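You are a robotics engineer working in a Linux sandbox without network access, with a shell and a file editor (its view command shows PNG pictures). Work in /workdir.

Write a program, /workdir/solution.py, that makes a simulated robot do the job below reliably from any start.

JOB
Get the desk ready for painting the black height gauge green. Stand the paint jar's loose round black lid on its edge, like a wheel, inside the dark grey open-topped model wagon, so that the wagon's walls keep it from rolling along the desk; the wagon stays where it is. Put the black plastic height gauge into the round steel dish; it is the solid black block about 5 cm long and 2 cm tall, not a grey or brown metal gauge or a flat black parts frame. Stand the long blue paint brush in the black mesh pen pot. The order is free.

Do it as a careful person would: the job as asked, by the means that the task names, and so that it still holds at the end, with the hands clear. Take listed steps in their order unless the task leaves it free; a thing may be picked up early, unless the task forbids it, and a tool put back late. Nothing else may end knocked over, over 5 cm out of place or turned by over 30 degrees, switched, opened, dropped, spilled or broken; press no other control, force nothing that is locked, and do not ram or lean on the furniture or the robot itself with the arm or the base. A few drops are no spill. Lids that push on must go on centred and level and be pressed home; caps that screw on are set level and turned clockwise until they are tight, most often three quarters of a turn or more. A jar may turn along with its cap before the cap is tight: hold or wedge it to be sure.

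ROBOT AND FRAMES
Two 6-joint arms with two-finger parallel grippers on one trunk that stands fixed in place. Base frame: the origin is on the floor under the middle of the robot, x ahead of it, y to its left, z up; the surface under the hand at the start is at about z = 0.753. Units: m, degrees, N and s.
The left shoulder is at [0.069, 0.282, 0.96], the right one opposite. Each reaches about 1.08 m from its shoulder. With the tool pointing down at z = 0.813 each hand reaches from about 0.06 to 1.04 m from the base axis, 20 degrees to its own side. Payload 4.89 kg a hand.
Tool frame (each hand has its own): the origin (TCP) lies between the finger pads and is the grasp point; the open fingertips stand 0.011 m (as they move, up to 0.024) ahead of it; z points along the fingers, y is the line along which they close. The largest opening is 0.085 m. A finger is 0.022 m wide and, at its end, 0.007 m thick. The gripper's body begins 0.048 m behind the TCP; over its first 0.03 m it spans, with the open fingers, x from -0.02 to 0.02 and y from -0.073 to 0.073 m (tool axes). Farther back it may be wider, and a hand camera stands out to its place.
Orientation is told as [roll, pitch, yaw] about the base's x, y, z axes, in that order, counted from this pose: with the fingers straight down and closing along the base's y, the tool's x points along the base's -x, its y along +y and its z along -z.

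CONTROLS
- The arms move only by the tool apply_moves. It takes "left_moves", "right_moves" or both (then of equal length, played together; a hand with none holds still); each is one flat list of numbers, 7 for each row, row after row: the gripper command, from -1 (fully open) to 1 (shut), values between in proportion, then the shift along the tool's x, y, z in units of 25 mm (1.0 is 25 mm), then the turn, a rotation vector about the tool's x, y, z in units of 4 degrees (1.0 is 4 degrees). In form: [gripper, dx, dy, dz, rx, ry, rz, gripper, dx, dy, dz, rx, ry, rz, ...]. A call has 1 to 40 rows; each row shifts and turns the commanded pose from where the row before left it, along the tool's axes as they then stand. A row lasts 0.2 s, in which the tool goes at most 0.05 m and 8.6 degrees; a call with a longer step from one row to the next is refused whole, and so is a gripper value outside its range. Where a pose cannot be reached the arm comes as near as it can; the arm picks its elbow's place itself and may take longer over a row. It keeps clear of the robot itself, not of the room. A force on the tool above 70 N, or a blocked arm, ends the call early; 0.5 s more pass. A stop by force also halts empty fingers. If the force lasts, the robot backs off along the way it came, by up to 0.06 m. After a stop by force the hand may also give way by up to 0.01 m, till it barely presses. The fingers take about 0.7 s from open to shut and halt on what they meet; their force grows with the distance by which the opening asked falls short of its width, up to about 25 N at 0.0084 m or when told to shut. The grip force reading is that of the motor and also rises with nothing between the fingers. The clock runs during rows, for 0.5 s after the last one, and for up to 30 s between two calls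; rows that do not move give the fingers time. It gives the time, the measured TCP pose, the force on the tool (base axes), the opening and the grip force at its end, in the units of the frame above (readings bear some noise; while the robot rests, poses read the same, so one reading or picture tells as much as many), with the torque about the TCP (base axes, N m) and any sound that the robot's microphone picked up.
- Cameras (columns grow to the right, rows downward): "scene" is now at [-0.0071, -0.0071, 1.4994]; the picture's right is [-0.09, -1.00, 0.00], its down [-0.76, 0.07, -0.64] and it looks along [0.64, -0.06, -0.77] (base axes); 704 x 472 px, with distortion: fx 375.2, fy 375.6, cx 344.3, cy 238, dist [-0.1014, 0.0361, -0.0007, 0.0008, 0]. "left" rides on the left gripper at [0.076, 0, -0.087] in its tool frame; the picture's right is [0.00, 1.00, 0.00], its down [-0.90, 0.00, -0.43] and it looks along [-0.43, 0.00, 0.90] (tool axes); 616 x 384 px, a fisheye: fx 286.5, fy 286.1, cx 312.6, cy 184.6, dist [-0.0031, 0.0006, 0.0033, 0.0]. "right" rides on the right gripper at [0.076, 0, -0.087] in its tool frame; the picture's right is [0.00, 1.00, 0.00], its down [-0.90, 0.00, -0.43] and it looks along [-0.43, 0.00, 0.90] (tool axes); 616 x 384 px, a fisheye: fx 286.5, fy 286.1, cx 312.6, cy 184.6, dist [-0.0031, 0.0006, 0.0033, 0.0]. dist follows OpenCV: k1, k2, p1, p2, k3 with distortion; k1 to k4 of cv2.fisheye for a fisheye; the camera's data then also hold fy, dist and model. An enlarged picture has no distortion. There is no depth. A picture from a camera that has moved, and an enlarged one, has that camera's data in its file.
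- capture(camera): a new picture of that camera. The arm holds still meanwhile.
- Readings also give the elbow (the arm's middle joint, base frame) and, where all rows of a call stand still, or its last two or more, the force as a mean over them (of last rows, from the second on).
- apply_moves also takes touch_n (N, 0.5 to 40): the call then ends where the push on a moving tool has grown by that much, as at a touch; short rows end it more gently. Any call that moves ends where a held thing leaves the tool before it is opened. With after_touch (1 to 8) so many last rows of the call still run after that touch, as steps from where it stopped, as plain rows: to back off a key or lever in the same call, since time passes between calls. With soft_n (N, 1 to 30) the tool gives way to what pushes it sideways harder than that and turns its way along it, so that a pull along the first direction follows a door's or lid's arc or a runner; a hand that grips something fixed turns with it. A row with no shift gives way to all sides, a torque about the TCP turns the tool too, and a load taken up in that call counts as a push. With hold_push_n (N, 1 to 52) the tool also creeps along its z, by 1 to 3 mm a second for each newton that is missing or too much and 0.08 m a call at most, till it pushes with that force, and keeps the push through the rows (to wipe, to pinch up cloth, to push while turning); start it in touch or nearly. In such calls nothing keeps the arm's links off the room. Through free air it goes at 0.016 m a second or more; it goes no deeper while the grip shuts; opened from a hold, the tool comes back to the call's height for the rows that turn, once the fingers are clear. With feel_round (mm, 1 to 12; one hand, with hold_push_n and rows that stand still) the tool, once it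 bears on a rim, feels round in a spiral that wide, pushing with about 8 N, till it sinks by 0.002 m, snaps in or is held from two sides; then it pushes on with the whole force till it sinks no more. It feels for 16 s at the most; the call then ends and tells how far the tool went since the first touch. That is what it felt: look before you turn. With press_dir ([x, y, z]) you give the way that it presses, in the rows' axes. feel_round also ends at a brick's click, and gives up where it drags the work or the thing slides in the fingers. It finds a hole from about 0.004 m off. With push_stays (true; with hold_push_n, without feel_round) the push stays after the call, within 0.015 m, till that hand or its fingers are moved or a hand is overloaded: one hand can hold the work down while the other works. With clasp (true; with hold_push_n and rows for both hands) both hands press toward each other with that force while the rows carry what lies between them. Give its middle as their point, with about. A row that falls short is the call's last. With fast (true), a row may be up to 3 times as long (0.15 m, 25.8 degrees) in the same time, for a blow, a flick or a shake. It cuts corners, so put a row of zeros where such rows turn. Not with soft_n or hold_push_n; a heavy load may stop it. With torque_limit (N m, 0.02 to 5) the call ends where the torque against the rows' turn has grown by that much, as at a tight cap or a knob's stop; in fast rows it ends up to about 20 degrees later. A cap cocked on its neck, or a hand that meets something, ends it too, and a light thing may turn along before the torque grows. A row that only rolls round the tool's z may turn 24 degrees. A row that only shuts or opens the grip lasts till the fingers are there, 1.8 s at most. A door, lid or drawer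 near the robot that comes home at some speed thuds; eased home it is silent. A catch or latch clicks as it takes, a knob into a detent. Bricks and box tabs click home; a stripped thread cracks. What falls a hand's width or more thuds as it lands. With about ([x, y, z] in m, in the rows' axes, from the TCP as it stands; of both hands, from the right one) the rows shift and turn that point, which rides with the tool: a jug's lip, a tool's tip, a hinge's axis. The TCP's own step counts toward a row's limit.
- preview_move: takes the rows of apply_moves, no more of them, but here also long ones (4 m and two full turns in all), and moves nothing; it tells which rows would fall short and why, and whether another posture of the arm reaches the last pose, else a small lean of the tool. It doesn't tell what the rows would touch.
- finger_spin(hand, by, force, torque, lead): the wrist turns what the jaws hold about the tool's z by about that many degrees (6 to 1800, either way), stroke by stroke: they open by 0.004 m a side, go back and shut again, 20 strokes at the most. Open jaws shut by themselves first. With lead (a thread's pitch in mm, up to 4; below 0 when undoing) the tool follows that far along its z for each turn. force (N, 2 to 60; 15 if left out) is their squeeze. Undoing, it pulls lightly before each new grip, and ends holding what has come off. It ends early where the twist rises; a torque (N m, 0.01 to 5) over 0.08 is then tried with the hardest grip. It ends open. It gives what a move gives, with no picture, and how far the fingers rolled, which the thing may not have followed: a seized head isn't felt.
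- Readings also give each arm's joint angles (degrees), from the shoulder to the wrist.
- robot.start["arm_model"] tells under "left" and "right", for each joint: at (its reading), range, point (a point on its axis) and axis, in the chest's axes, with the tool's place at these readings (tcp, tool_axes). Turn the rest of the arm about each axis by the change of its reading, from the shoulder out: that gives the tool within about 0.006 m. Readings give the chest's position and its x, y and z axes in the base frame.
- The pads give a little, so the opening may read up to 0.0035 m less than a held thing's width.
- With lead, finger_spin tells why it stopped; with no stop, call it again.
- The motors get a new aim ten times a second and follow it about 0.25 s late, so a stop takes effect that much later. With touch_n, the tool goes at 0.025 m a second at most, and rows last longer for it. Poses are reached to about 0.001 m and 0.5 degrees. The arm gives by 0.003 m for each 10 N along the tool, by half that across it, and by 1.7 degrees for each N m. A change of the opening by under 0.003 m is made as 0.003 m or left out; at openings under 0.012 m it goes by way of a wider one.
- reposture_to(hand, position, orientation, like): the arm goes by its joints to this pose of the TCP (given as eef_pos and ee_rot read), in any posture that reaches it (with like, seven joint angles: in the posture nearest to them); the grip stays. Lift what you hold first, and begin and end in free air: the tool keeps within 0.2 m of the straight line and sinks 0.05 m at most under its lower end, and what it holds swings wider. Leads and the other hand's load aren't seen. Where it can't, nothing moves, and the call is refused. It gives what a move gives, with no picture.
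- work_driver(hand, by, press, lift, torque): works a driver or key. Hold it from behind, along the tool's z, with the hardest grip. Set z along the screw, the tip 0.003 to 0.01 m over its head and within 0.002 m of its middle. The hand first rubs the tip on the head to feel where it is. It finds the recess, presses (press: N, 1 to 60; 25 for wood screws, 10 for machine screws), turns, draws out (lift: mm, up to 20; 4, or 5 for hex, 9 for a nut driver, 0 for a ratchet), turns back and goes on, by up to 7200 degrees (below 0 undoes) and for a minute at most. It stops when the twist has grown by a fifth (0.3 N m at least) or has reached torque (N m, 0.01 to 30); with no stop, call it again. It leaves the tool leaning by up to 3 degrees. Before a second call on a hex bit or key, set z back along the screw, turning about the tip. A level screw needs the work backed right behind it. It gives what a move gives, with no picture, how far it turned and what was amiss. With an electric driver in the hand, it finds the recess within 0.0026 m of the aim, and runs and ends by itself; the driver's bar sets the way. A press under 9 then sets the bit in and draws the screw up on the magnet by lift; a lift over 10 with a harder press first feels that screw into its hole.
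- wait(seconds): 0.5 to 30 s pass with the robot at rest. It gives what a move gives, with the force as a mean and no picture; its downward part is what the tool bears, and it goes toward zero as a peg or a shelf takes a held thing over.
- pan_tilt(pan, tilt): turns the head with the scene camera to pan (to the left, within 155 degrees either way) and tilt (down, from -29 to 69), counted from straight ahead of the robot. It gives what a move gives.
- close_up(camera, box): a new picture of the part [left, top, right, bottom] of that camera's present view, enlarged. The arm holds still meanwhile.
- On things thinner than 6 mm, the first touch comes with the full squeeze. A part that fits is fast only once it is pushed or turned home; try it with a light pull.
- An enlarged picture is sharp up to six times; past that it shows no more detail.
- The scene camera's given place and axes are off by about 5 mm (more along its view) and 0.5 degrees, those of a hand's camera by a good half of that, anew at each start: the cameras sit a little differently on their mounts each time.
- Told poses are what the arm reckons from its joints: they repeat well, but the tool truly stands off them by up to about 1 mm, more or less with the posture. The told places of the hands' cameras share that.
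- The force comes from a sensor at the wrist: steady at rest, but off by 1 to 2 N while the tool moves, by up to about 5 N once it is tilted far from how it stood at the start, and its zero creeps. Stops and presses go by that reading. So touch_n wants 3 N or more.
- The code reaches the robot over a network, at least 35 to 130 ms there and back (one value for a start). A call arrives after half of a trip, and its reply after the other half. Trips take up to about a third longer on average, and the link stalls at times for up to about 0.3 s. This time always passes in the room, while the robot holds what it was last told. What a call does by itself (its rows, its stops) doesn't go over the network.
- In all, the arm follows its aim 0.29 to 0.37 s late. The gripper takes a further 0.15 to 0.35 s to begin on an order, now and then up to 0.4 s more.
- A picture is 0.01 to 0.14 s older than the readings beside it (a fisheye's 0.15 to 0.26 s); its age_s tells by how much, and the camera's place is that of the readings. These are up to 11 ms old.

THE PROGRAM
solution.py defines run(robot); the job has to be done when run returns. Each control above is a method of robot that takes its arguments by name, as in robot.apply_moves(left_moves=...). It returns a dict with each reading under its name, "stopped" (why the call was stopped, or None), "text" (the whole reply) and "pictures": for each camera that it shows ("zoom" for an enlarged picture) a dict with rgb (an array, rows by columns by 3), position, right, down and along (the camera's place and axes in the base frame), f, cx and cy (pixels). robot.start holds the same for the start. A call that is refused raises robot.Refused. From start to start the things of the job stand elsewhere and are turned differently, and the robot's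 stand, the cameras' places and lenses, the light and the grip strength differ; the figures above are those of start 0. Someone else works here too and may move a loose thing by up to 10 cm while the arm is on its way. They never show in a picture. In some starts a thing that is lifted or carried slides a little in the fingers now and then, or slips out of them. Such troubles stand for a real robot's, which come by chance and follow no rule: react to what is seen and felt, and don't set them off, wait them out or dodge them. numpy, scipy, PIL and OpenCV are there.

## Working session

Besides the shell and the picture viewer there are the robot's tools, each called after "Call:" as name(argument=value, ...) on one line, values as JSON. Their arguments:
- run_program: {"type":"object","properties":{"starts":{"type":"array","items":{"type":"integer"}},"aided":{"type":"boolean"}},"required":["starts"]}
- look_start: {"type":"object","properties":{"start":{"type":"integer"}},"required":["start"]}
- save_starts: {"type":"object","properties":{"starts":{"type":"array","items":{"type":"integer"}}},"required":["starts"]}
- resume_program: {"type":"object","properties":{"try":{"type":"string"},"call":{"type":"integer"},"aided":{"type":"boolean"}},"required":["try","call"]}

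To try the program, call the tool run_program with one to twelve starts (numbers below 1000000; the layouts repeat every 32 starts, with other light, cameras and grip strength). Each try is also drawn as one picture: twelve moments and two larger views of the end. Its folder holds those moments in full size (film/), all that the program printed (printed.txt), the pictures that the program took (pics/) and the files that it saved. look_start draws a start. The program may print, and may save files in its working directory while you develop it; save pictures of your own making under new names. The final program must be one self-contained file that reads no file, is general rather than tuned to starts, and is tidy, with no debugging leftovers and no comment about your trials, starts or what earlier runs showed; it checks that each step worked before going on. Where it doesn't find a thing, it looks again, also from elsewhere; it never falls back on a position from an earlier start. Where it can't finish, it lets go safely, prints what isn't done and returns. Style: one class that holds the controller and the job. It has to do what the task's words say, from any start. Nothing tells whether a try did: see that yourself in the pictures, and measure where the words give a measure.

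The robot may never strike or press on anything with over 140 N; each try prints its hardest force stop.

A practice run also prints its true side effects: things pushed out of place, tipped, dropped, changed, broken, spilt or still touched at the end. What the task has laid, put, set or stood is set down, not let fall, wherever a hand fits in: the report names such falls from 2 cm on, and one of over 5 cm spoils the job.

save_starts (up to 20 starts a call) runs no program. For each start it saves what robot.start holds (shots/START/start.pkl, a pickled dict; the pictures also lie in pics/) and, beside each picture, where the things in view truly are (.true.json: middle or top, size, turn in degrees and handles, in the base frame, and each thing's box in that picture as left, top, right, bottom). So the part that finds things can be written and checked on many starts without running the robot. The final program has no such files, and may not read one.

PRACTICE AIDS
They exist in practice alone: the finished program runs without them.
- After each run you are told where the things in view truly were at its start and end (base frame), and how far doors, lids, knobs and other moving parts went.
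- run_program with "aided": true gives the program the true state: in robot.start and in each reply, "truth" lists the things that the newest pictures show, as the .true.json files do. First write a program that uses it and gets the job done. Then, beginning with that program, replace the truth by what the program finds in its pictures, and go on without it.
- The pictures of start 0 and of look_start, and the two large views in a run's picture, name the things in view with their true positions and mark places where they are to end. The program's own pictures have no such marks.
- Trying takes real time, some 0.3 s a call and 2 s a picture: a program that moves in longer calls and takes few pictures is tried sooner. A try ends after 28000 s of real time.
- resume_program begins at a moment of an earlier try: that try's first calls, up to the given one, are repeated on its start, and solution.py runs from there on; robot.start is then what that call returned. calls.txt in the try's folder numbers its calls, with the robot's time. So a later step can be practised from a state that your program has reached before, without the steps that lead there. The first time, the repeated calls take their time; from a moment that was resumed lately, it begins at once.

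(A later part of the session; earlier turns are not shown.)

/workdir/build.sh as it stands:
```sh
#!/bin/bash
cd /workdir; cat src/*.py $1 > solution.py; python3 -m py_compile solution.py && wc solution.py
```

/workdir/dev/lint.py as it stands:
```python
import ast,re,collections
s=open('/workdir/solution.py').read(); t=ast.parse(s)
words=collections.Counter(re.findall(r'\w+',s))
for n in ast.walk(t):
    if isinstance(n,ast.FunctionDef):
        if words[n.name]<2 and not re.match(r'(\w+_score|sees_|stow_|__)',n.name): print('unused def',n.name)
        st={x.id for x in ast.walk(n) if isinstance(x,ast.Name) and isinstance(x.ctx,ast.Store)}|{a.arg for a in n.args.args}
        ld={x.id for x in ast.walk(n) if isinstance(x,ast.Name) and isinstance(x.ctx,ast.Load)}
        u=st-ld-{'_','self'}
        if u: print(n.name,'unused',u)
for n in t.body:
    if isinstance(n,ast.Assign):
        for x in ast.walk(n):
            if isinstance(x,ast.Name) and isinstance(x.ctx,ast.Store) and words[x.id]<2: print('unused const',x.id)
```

Call:
run_program(starts=[423,425,418,431,433,346,350,424], aided=true)

```text
start 423: the program ran to its end; ended at 124 s after 128 calls; force stops 0; side effects: none; picture: runs/037_start423/film.png
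truly, at the start (base frame, m): green paint lid middle [0.432, 0.05, 0.755], turned -90.0 degrees; open wagon floor top [0.613, 0.12, 0.765], turned -172.0 degrees; black height gauge middle [0.774, -0.186, 0.763], turned 34.0 degrees; dish top [0.499, -0.392, 0.764], turned -55.0 degrees; art brush middle [0.512, 0.13, 0.755], turned -86.0 degrees; pen pot middle [0.625, 0.413, 0.799], turned -25.0 degrees; green paint jar middle [0.468, -0.143, 0.77], turned -43.0 degrees; tweezers middle [0.753, 0.284, 0.757], turned -58.0 degrees; open wagon middle [0.613, 0.12, 0.767], turned -172.0 degrees; tweezers leg middle [0.755, 0.289, 0.757], turned to -0.0 degrees (shut 0.0, open 5.0); sprue offcut middle [0.503, -0.377, 0.765], turned -35.0 degrees; steel parts dish middle [0.499, -0.392, 0.771], turned -55.0 degrees; sprue offcut middle [0.494, -0.406, 0.765], turned -20.0 degrees
truly, at the end (base frame, m): green paint lid middle [0.432, 0.05, 0.755], turned -90.0 degrees; open wagon floor top [0.613, 0.12, 0.765], turned -172.0 degrees; black height gauge middle [0.774, -0.186, 0.763], turned 34.0 degrees; dish top [0.499, -0.392, 0.764], turned -55.0 degrees; art brush middle [0.627, 0.383, 0.846], turned -84.0 degrees; pen pot middle [0.625, 0.413, 0.799], turned -25.0 degrees; sprue offcut middle [0.494, -0.406, 0.765], turned -20.0 degrees; sprue offcut middle [0.503, -0.377, 0.765], turned -35.0 degrees; steel parts dish middle [0.499, -0.392, 0.771], turned -55.0 degrees
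truly, parts that move: tweezers leg turns from 0 (shut) to 5 (open) degrees: -0 at the start, -0 to -0 on the way, -0 at the end; desk lamp head turns from -25 (shut) to 50 (open) degrees: -0 at the start, -0 to -0 on the way, -0 at the end; ink pad lid turns from 0 (shut) to 178 (open) degrees: 178 at the start, 178 to 178 on the way, 178 at the end

start 425: the program ran to its end; ended at 228 s after 184 calls; force stops 0; side effects: none; picture: runs/037_start425/film.png
truly, at the start (base frame, m): green paint lid middle [0.382, 0.0, 0.755], turned -90.0 degrees; open wagon floor top [0.489, 0.135, 0.765], turned -56.0 degrees; black height gauge middle [0.741, -0.146, 0.763], turned -27.0 degrees; dish top [0.499, -0.442, 0.764], turned 145.0 degrees; art brush middle [0.444, 0.378, 0.755], turned 4.0 degrees; pen pot middle [0.617, 0.422, 0.799], turned 83.0 degrees; tweezers middle [0.703, 0.234, 0.757], turned -58.0 degrees; tweezers leg middle [0.705, 0.239, 0.757], turned to -0.0 degrees (shut 0.0, open 5.0); open wagon middle [0.489, 0.135, 0.767], turned -56.0 degrees; green paint jar middle [0.602, -0.091, 0.77], turned 60.0 degrees; rubber stamp middle [0.585, 0.64, 0.788], turned -90.0 degrees; small screwdriver middle [0.74, 0.555, 0.754], turned 28.0 degrees; cross screwdriver middle [0.82, 0.41, 0.765], turned -4.0 degrees
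truly, at the end (base frame, m): green paint lid middle [0.382, 0.0, 0.755], turned -90.0 degrees; open wagon floor top [0.489, 0.135, 0.765], turned -56.0 degrees; black height gauge middle [0.741, -0.146, 0.763], turned -27.0 degrees; dish top [0.499, -0.442, 0.764], turned 145.0 degrees; art brush middle [0.619, 0.392, 0.847], turned -78.0 degrees; pen pot middle [0.617, 0.422, 0.799], turned 83.0 degrees; sprue offcut middle [0.499, -0.428, 0.765], turned -180.0 degrees; sprue offcut middle [0.5, -0.458, 0.765], turned 165.0 degrees; steel parts dish middle [0.499, -0.442, 0.771], turned 145.0 degrees
truly, parts that move: tweezers leg turns from 0 (shut) to 5 (open) degrees: -0 at the start, -0 to -0 on the way, -0 at the end; ink pad lid turns from 0 (shut) to 178 (open) degrees: 178 at the start, 178 to 178 on the way, 178 at the end; open wagon axle turns from 0 (shut) to 360 (open) degrees: -0 at the start, -0 to -0 on the way, -0 at the end; desk lamp head turns from -25 (shut) to 50 (open) degrees: -0 at the start, -0 to -0 on the way, -0 at the end; open wagon axle turns from 0 (shut) to 360 (open) degrees: -0 at the start, -0 to -0 on the way, -0 at the end; open wagon axle turns from 0 (shut) to 360 (open) degrees: -0 at the start, -0 to -0 on the way, -0 at the end; scale tare button slides from 0 (shut) to 2 (open) mm: -0 at the start, -0 to -0 on the way, -0 at the end

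start 418: the program ran to its end; ended at 319 s after 256 calls; force stops 0; side effects: none; picture: runs/037_start418/film.png
truly, at the start (base frame, m): green paint lid middle [0.382, 0.0, 0.755], turned -90.0 degrees; open wagon floor top [0.483, 0.132, 0.765], turned -180.0 degrees; black height gauge middle [0.801, -0.231, 0.763], turned 116.0 degrees; dish top [0.504, -0.298, 0.764], turned -14.0 degrees; art brush middle [0.51, 0.446, 0.755], turned 8.0 degrees; pen pot middle [0.472, 0.253, 0.799], turned 9.0 degrees; sprue offcut middle [0.497, -0.284, 0.765], turned 6.0 degrees; steel parts dish middle [0.504, -0.298, 0.771], turned -14.0 degrees; sprue offcut middle [0.509, -0.312, 0.765], turned 21.0 degrees; green paint jar middle [0.438, -0.094, 0.77], turned -59.0 degrees; desk lamp head middle [0.966, 0.179, 1.17], turned to -0.0 degrees (shut -25.0, open 50.0); tweezers middle [0.703, 0.234, 0.757], turned -58.0 degrees; cross screwdriver middle [0.82, 0.41, 0.765], turned -4.0 degrees; tweezers leg middle [0.705, 0.239, 0.757], turned to -0.0 degrees (shut 0.0, open 5.0); small screwdriver middle [0.74, 0.555, 0.754], turned 28.0 degrees
truly, at the end (base frame, m): green paint lid middle [0.382, 0.0, 0.755], turned -90.0 degrees; open wagon floor top [0.482, 0.132, 0.765], turned -180.0 degrees; black height gauge middle [0.801, -0.231, 0.763], turned 116.0 degrees; dish top [0.504, -0.298, 0.764], turned -14.0 degrees; art brush middle [0.476, 0.222, 0.847], turned -93.0 degrees; pen pot middle [0.472, 0.253, 0.799], turned 9.0 degrees
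truly, parts that move: desk lamp head turns from -25 (shut) to 50 (open) degrees: -0 at the start, -0 to -0 on the way, -0 at the end; tweezers leg turns from 0 (shut) to 5 (open) degrees: -0 at the start, -0 to -0 on the way, -0 at the end; ink pad lid turns from 0 (shut) to 178 (open) degrees: 178 at the start, 178 to 178 on the way, 178 at the end; scale tare button slides from 0 (shut) to 2 (open) mm: -0 at the start, -0 to -0 on the way, -0 at the end

start 431: the program ran to its end; ended at 348 s after 298 calls; force stops 0; side effects: none; picture: runs/037_start431/film.png
truly, at the start (base frame, m): green paint lid middle [0.382, 0.0, 0.755], turned -90.0 degrees; open wagon floor top [0.46, 0.005, 0.765], turned 54.0 degrees; black height gauge middle [0.791, -0.179, 0.763], turned 178.0 degrees; dish top [0.48, -0.501, 0.764], turned 133.0 degrees; art brush middle [0.615, 0.343, 0.755], turned -175.0 degrees; pen pot middle [0.57, 0.179, 0.799], turned -96.0 degrees; open wagon middle [0.46, 0.005, 0.767], turned 54.0 degrees; tweezers middle [0.703, 0.234, 0.757], turned -58.0 degrees; tweezers leg middle [0.705, 0.239, 0.757], turned to -0.0 degrees (shut 0.0, open 5.0); green paint jar middle [0.499, -0.315, 0.77], turned -174.0 degrees; desk lamp head middle [0.966, 0.179, 1.17], turned to -0.0 degrees (shut -25.0, open 50.0); scratched height gauge middle [0.745, 0.019, 0.759], turned 180.0 degrees
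truly, at the end (base frame, m): green paint lid middle [0.382, 0.0, 0.755], turned -90.0 degrees; open wagon floor top [0.46, 0.005, 0.765], turned 54.0 degrees; black height gauge middle [0.791, -0.179, 0.763], turned 178.0 degrees; dish top [0.48, -0.501, 0.764], turned 133.0 degrees; art brush middle [0.567, 0.149, 0.847], turned -100.0 degrees; pen pot middle [0.57, 0.179, 0.799], turned -96.0 degrees; sprue offcut middle [0.483, -0.487, 0.765], turned 168.0 degrees; green paint jar middle [0.499, -0.315, 0.77], turned -174.0 degrees
truly, parts that move: tweezers leg turns from 0 (shut) to 5 (open) degrees: -0 at the start, -0 to -0 on the way, -0 at the end; desk lamp head turns from -25 (shut) to 50 (open) degrees: -0 at the start, -0 to -0 on the way, -0 at the end; ink pad lid turns from 0 (shut) to 178 (open) degrees: 178 at the start, 178 to 178 on the way, 178 at the end

start 433: the program ran to its end; ended at 182 s after 146 calls; force stops 0; side effects: none; picture: runs/037_start433/film.png
truly, at the start (base frame, m): green paint lid middle [0.382, 0.0, 0.755], turned -90.0 degrees; open wagon floor top [0.456, -0.16, 0.765], turned 102.0 degrees; black height gauge middle [0.742, -0.246, 0.763], turned -128.0 degrees; dish top [0.447, -0.376, 0.764], turned -13.0 degrees; art brush middle [0.437, 0.374, 0.755], turned -160.0 degrees; pen pot middle [0.454, 0.136, 0.799], turned 122.0 degrees; model shunter middle [0.71, -0.535, 0.794], turned -90.0 degrees; speed knob middle [0.821, -0.562, 0.818], turned to 0.0 degrees (shut 0.0, open 270.0); desk lamp head middle [0.966, 0.179, 1.17], turned to -0.0 degrees (shut -25.0, open 50.0); sprue offcut middle [0.452, -0.389, 0.765], turned 22.0 degrees; tweezers middle [0.703, 0.234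, 0.757], turned -58.0 degrees; tweezers leg middle [0.705, 0.239, 0.757], turned to -0.0 degrees (shut 0.0, open 5.0); steel parts dish middle [0.447, -0.376, 0.771], turned -13.0 degrees; sprue offcut middle [0.44, -0.362, 0.765], turned 7.0 degrees; direction slider middle [0.801, -0.64, 0.815], slid to 0.018 (shut 0.0, open 0.018); green paint jar middle [0.465, -0.027, 0.77], turned -151.0 degrees
truly, at the end (base frame, m): green paint lid middle [0.382, 0.0, 0.755], turned -90.0 degrees; open wagon floor top [0.456, -0.16, 0.765], turned 102.0 degrees; black height gauge middle [0.742, -0.246, 0.763], turned -128.0 degrees; dish top [0.447, -0.376, 0.764], turned -13.0 degrees; art brush middle [0.455, 0.106, 0.847], turned -98.0 degrees; pen pot middle [0.454, 0.136, 0.799], turned 122.0 degrees; sprue offcut middle [0.452, -0.389, 0.765], turned 22.0 degrees; sprue offcut middle [0.44, -0.362, 0.765], turned 7.0 degrees; steel parts dish middle [0.447, -0.376, 0.771], turned -13.0 degrees
truly, parts that move: speed knob turns from 0 (shut) to 270 (open) degrees: 0 at the start, 0 to 0 on the way, 0 at the end; desk lamp head turns from -25 (shut) to 50 (open) degrees: -0 at the start, -0 to -0 on the way, -0 at the end; tweezers leg turns from 0 (shut) to 5 (open) degrees: -0 at the start, -0 to -0 on the way, -0 at the end; direction slider slides from 0 (shut) to 18 (open) mm: 18 at the start, 18 to 18 on the way, 18 at the end; throttle power key slides from 0 (shut) to 2 (open) mm: -0 at the start, -0 to -0 on the way, -0 at the end; ink pad lid turns from 0 (shut) to 178 (open) degrees: 178 at the start, 178 to 178 on the way, 178 at the end

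start 346: the program ran to its end; ended at 351 s after 276 calls; force stops 0; side effects: paint brush was dropped, not set down; picture: runs/037_start346/film.png
truly, at the start (base frame, m): green paint lid middle [0.432, -0.05, 0.755], turned -90.0 degrees; open wagon floor top [0.612, 0.167, 0.765], turned 169.0 degrees; black height gauge middle [0.826, -0.245, 0.763], turned -46.0 degrees; dish top [0.519, -0.25, 0.764], turned 134.0 degrees; art brush middle [0.436, 0.35, 0.755], turned 80.0 degrees; pen pot middle [0.47, 0.131, 0.799], turned -11.0 degrees; steel parts dish middle [0.519, -0.25, 0.771], turned 134.0 degrees; green paint jar middle [0.534, -0.089, 0.77], turned -85.0 degrees; open wagon middle [0.612, 0.167, 0.767], turned 169.0 degrees; studded height gauge middle [0.816, -0.066, 0.759], turned -82.0 degrees; scratched height gauge middle [0.795, -0.031, 0.759], turned 180.0 degrees; zip bag middle [0.863, -0.152, 0.754], its own corners [[0.836, -0.129, 0.753], [0.844, -0.181, 0.754], [0.889, -0.174, 0.754], [0.882, -0.123, 0.753]], 100% lying open; leaflet bag middle [0.881, -0.169, 0.753], its own corners [[0.842, -0.127, 0.753], [0.837, -0.205, 0.753], [0.921, -0.21, 0.753], [0.926, -0.133, 0.753]], 100% lying open; grey height gauge middle [0.836, -0.024, 0.76], turned -53.0 degrees
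truly, at the end (base frame, m): green paint lid middle [0.429, -0.051, 0.755], turned -89.0 degrees; open wagon floor top [0.612, 0.167, 0.765], turned 169.0 degrees; black height gauge middle [0.826, -0.245, 0.763], turned -46.0 degrees; dish top [0.519, -0.25, 0.764], turned 134.0 degrees; art brush middle [0.161, 0.065, 0.049], turned -52.0 degrees; pen pot middle [0.47, 0.131, 0.799], turned -11.0 degrees
truly, parts that move: tweezers leg turns from 0 (shut) to 5 (open) degrees: -0 at the start, -0 to -0 on the way, -0 at the end; ink pad lid turns from 0 (shut) to 178 (open) degrees: 178 at the start, 178 to 178 on the way, 178 at the end; open wagon axle turns from 0 (shut) to 360 (open) degrees: -0 at the start, -0 to -0 on the way, -0 at the end; open wagon axle turns from 0 (shut) to 360 (open) degrees: -0 at the start, -0 to -0 on the way, -0 at the end; scale tare button slides from 0 (shut) to 2 (open) mm: -0 at the start, -0 to -0 on the way, -0 at the end; keyboard menu key slides from 0 (shut) to 4 (open) mm: -0 at the start, -0 to -0 on the way, -0 at the end; keyboard second ctrl key slides from 0 (shut) to 4 (open) mm: -0 at the start, -0 to -0 on the way, -0 at the end; speed knob turns from 0 (shut) to 270 (open) degrees: 0 at the start, 0 to 0 on the way, 0 at the end

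start 350: the program ran to its end; ended at 264 s after 232 calls; force stops 0; side effects: none; picture: runs/037_start350/film.png
truly, at the start (base frame, m): green paint lid middle [0.432, -0.05, 0.755], turned -90.0 degrees; open wagon floor top [0.512, -0.097, 0.765], turned 97.0 degrees; black height gauge middle [0.716, -0.175, 0.763], turned 125.0 degrees; dish top [0.539, -0.527, 0.764], turned -63.0 degrees; art brush middle [0.527, 0.189, 0.755], turned -174.0 degrees; pen pot middle [0.614, 0.435, 0.799], turned -173.0 degrees; tweezers middle [0.753, 0.184, 0.757], turned -58.0 degrees; tweezers leg middle [0.755, 0.189, 0.757], turned to -0.0 degrees (shut 0.0, open 5.0); green paint jar middle [0.569, -0.3, 0.77], turned 103.0 degrees; open wagon middle [0.512, -0.097, 0.767], turned 97.0 degrees; desk lamp head middle [1.016, 0.129, 1.17], turned to -0.0 degrees (shut -25.0, open 50.0); cross screwdriver middle [0.87, 0.36, 0.765], turned -4.0 degrees; scratched height gauge middle [0.795, -0.031, 0.759], turned 180.0 degrees; blister pack middle [0.893, 0.068, 0.756], turned -96.0 degrees; sprue offcut middle [0.545, -0.513, 0.765], turned -43.0 degrees; grey height gauge middle [0.836, -0.024, 0.76], turned -53.0 degrees
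truly, at the end (base frame, m): green paint lid middle [0.432, -0.05, 0.755], turned -90.0 degrees; open wagon floor top [0.512, -0.097, 0.765], turned 97.0 degrees; black height gauge middle [0.716, -0.175, 0.763], turned 125.0 degrees; dish top [0.539, -0.527, 0.764], turned -63.0 degrees; art brush middle [0.618, 0.404, 0.846], turned -83.0 degrees; pen pot middle [0.614, 0.435, 0.799], turned -173.0 degrees
truly, parts that move: tweezers leg turns from 0 (shut) to 5 (open) degrees: -0 at the start, -0 to -0 on the way, -0 at the end; desk lamp head turns from -25 (shut) to 50 (open) degrees: -0 at the start, -0 to -0 on the way, -0 at the end; ink pad lid turns from 0 (shut) to 178 (open) degrees: 178 at the start, 178 to 178 on the way, 178 at the end; scale tare button slides from 0 (shut) to 2 (open) mm: -0 at the start, -0 to -0 on the way, -0 at the end

start 424: the program ran to its end; ended at 303 s after 230 calls; force stops 0; side effects: none; picture: runs/037_start424/film.png
truly, at the start (base frame, m): green paint lid middle [0.382, 0.05, 0.755], turned -90.0 degrees; open wagon floor top [0.42, 0.223, 0.765], turned -115.0 degrees; black height gauge middle [0.691, -0.075, 0.763], turned -22.0 degrees; dish top [0.578, -0.475, 0.764], turned 63.0 degrees; art brush middle [0.439, 0.448, 0.755], turned -17.0 degrees; pen pot middle [0.593, 0.469, 0.799], turned -1.0 degrees; tweezers middle [0.703, 0.284, 0.757], turned -58.0 degrees; tweezers leg middle [0.705, 0.289, 0.757], turned to -0.0 degrees (shut 0.0, open 5.0); green paint jar middle [0.466, -0.183, 0.77], turned 71.0 degrees; open wagon middle [0.42, 0.223, 0.767], turned -115.0 degrees; cross screwdriver middle [0.82, 0.46, 0.765], turned -4.0 degrees; small screwdriver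 middle [0.74, 0.605, 0.754], turned 28.0 degrees; rubber stamp middle [0.585, 0.69, 0.788], turned -90.0 degrees; desk lamp head middle [0.966, 0.229, 1.17], turned to -0.0 degrees (shut -25.0, open 50.0)
truly, at the end (base frame, m): green paint lid middle [0.382, 0.05, 0.755], turned -90.0 degrees; open wagon floor top [0.42, 0.223, 0.765], turned -115.0 degrees; black height gauge middle [0.691, -0.075, 0.763], turned -22.0 degrees; dish top [0.578, -0.475, 0.764], turned 63.0 degrees; art brush middle [0.599, 0.44, 0.847], turned -78.0 degrees; pen pot middle [0.593, 0.469, 0.799], turned -1.0 degrees
truly, parts that move: tweezers leg turns from 0 (shut) to 5 (open) degrees: -0 at the start, -0 to -0 on the way, -0 at the end; desk lamp head turns from -25 (shut) to 50 (open) degrees: -0 at the start, -0 to -0 on the way, -0 at the end; ink pad lid turns from 0 (shut) to 178 (open) degrees: 178 at the start, 178 to 178 on the way, 178 at the end; scale tare button slides from 0 (shut) to 2 (open) mm: -0 at the start, -0 to -0 on the way, -0 at the end; open wagon axle turns from 0 (shut) to 360 (open) degrees: -0 at the start, -0 to -0 on the way, -0 at the end
```

```bash
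cd /workdir; ./build.sh; cmp solution.py dev/final_036.py; for d in runs/037_*; do echo == $d; grep -E "DROP|STOWED|Setback|SLOPE|!|~ truth|Trace|Error|Not done" $d/log.txt | grep -v "forced drop" | cut -c1-150 | uniq -f2; done
```

```text
 1528 10055 84681 solution.py
== runs/037_start346
[75 94s] DROP 7 23
[100 122s] STOWED False slope 41 perch 0.034 [ 0.46   0.082 -1.762] z 0.862 [0.461, 0.085, 0.863] -100.0
[128 163s] DROP 3 23
[151 190s] STOWED False slope 0 perch 0.000 [0.461 0.084 4.517] z 0.754 [0.161, 0.065, 0.049] -52.0
Setback: the brush is not to be seen.
[205 263s] STOWED False slope 0 perch 0.000 [0.461 0.084 4.517] z 0.754 [0.161, 0.065, 0.049] -52.0
Setback: the brush is not to be seen.
[276 351s] STOWED False slope 0 perch 0.000 [0.461 0.084 4.517] z 0.754 [0.161, 0.065, 0.049] -52.0
Not done: the brush is not in the pot.
== runs/037_start350
   ~ truth 50 pick>line_up>travel art brush [0.527, 0.189, 0.755] -> [0.543, 0.123, 0.754] -159.0 72
Setback: the brush is not where the head saw it.
[73 74s] STOWED False slope 0 perch 0.000 [0.541 0.124 3.528] z 0.754 [0.543, 0.123, 0.754] -159.0
[77 78s] SLOPE 0 [0.542 0.124 3.543] [0.543, 0.123, 0.754] -159.0
[103 113s] DROP 6 23
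[125 136s] STOWED False slope 0 perch 0.000 [0.651 0.302 4.742] z 0.754 [0.651, 0.302, 0.753] -90.0
[129 141s] SLOPE 0 [0.649 0.302 4.724] [0.651, 0.302, 0.753] -90.0
[155 176s] DROP 3 23
[178 200s] STOWED False slope 0 perch 0.000 [0.642 0.293 4.514] z 0.754 [0.642, 0.292, 0.753] -102.0
[182 204s] SLOPE 0 [0.641 0.293 4.492] [0.642, 0.292, 0.753] -102.0
[208 239s] DROP 12 23
[231 263s] STOWED True slope 0 perch 0.000 [0.706 0.463 6.202] z 0.754 [0.618, 0.404, 0.846] -83.0
== runs/037_start418
[72 89s] DROP 4 23
[95 114s] STOWED False slope 0 perch 0.000 [0.482 0.082 4.916] z 0.754 [0.47, 0.077, 0.774] -68.0
[99 119s] SLOPE -12 [0.47  0.077 5.08 ] [0.47, 0.077, 0.774] -68.0
[127 161s] DROP 2 23
[149 186s] STOWED False slope 0 perch 0.000 [0.43  0.098 5.495] z 0.754 [0.432, 0.098, 0.753] -46.0
[153 190s] SLOPE 0 [0.432 0.098 5.488] [0.432, 0.098, 0.753] -46.0
[181 228s] DROP 3 23
[205 254s] STOWED False slope 29 perch 0.058 [ 0.474  0.191 -1.59 ] z 0.866 [0.476, 0.19, 0.866] -91.0
   ! stopped 231 stow_brush>set_down>move stopped in row 18 (left hand): the held thing left the tool; the comma [[0.4731, 0.2342, 0.9141]] t 292.2
Setback: the left hand stopped: stopped in row 18 (left hand): the held thing left the tool; the commanded pose is now the measured one.
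[255 318s] STOWED True slope 0 perch 0.000 [0.533 0.261 5.856] z 0.754 [0.476, 0.222, 0.847] -93.0
== runs/037_start423
[88 90s] DROP 12 23
[127 122s] STOWED True slope 0 perch 0.000 [0.717 0.439 6.145] z 0.754 [0.627, 0.383, 0.846] -84.0
== runs/037_start424
[71 86s] DROP 9 23
[94 110s] STOWED False slope 41 perch 0.034 [ 0.599  0.42  -1.366] z 0.863 [0.6, 0.422, 0.865] -77.0
[121 151s] DROP 11 23
[144 175s] STOWED False slope 40 perch 0.037 [ 0.601  0.423 -1.334] z 0.863 [0.599, 0.417, 0.867] -78.0
[171 216s] DROP 7 23
[194 240s] STOWED False slope 0 perch 0.000 [0.667 0.402 4.528] z 0.754 [0.612, 0.376, 0.816] -71.0
[198 244s] SLOPE -32 [0.615 0.374 5.041] [0.612, 0.376, 0.816] -71.0
[229 302s] STOWED True slope -32 perch 0.000 [0.612 0.377 5.034] z 0.814 [0.599, 0.44, 0.847] -78.0
== runs/037_start425
   ~ truth 47 pick>line_up>travel art brush [0.444, 0.378, 0.755] -> [0.468, 0.33, 0.755] -6.0 18
Setback: the brush is not where the head saw it.
[71 85s] STOWED False slope 0 perch 0.000 [0.466 0.331 6.178] z 0.754 [0.468, 0.33, 0.755] -6.0
[75 89s] SLOPE 0 [0.469 0.332 6.186] [0.468, 0.33, 0.755] -6.0
   ! stopped 96 _run_code>stow_brush>travel stopped in row 4 (left hand): the held thing left the tool; the comman [[0.6183, 0.3873, 1.0053]] t 121.3
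Setback: the left hand stopped: stopped in row 4 (left hand): the held thing left the tool; the commanded pose is now the measured one.
[119 147s] STOWED False slope 0 perch 0.000 [0.644 0.228 4.851] z 0.754 [0.643, 0.227, 0.758] -82.0
[123 152s] SLOPE 4 [0.64  0.228 4.821] [0.643, 0.227, 0.758] -82.0
[160 199s] DROP 12 23
[183 226s] STOWED True slope 0 perch 0.000 [0.712 0.45  6.222] z 0.754 [0.619, 0.392, 0.847] -78.0
== runs/037_start431
   ~ truth 52 pick>line_up>travel art brush [0.615, 0.343, 0.755] -> [0.563, 0.38, 0.755] -179.0 18
Setback: the brush is not where the head saw it.
[76 79s] STOWED False slope 0 perch 0.000 [0.567 0.382 3.135] z 0.754 [0.563, 0.38, 0.755] -179.0
[80 83s] SLOPE 0 [0.563 0.379 3.16 ] [0.563, 0.38, 0.755] -179.0
[106 121s] DROP 4 23
[130 147s] STOWED False slope 0 perch 0.000 [0.584 0.052 4.458] z 0.754 [0.583, 0.052, 0.755] -107.0
[134 152s] SLOPE 0 [0.583 0.051 4.448] [0.583, 0.052, 0.755] -107.0
[161 189s] DROP 10 23
[200 222s] STOWED False slope 38 perch 0.040 [ 0.563  0.128 -1.667] z 0.864 [0.564, 0.129, 0.865] -98.0
[227 261s] DROP 4 23
[266 294s] STOWED False slope 32 perch 0.052 [ 0.561  0.121 -1.711] z 0.866 [0.562, 0.122, 0.867] -99.0
[297 347s] STOWED True slope 32 perch 0.052 [0.563 0.123 4.576] z 0.866 [0.567, 0.149, 0.847] -100.0
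== runs/037_start433
[69 85s] DROP 4 23
[93 112s] STOWED False slope 38 perch 0.040 [ 0.455  0.084 -1.616] z 0.864 [0.453, 0.084, 0.866] -94.0
[121 154s] DROP 11 23
[145 180s] STOWED True slope 0 perch 0.000 [0.514 0.13  5.6  ] z 0.754 [0.455, 0.106, 0.847] -98.0
```

```bash
cd /workdir && cmp solution.py dev/final_036.py && echo same; wc solution.py; awk 'length>120' solution.py | wc -l; python3 dev/lint.py; head -40 solution.py
```

```text
same
 1528 10055 84681 solution.py
0
"""Gets the desk ready for painting: lid into the wagon, gauge into the dish, brush into the pot.

The head camera surveys the desk and the hand cameras measure each thing just before it is
touched. Lengths are in metres and angles in radians, in the base frame unless noted.
A pose is a pair of the TCP's place and the matrix whose columns are the tool's axes.
A thing's place is its x, y and yaw. A ball is its x, y, z and radius.
"""
import itertools
from collections import namedtuple

import cv2
import numpy as np
from scipy import ndimage, optimize
from scipy.spatial.transform import Rotation

HANDS = ("left", "right")
SIDE = {"left": 1.0, "right": -1.0}
OTHER = {"left": "right", "right": "left"}
UP = np.array([0.0, 0.0, 1.0])
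FINGERS_DOWN = np.diag([-1.0, 1.0, -1.0])
WIDEST, FINGER_WIDTH = 0.085, 0.022
ARM_REACH = 0.86

DESK = 0.750
MAT = DESK + 0.003
CLUTTER = DESK + 0.060
WORK_MIDDLE, WORK_REACH = np.array([0.62, 0.0, DESK]), np.array([0.33, 0.64])

LID_RADIUS, LID_THICKNESS = 0.016, 0.011
WAGON_LENGTH, WAGON_WIDTH, WAGON_FLOOR, WAGON_TOP = 0.084, 0.030, DESK + 0.015, DESK + 0.029
GAUGE_LENGTH, GAUGE_WIDTH, GAUGE_HEIGHT = 0.037, 0.014, 0.020
DISH_RADIUS, DISH_FLOOR_RADIUS, DISH_FLOOR, DISH_TOP = 0.0745, 0.062, DESK + 0.014, DESK + 0.042
POT_RADIUS, POT_FLOOR, POT_TOP = 0.039, DESK + 0.007, DESK + 0.098
JAR_TOP = DESK + 0.040
BRUSH_LENGTH, BRUSH_HANDLE, BRUSH_RADIUS = 0.225, 0.166, 0.0045

# A thing shows its feature at height z and looks the same after a turn by its period (0: any turn).
# It stands on its floor, within its length, width and height. A match that scores under least is
# not that thing. The wheel is the lid when it stands on its edge.
Kind = namedtuple("Kind", "feature z period floor length width height least")
```

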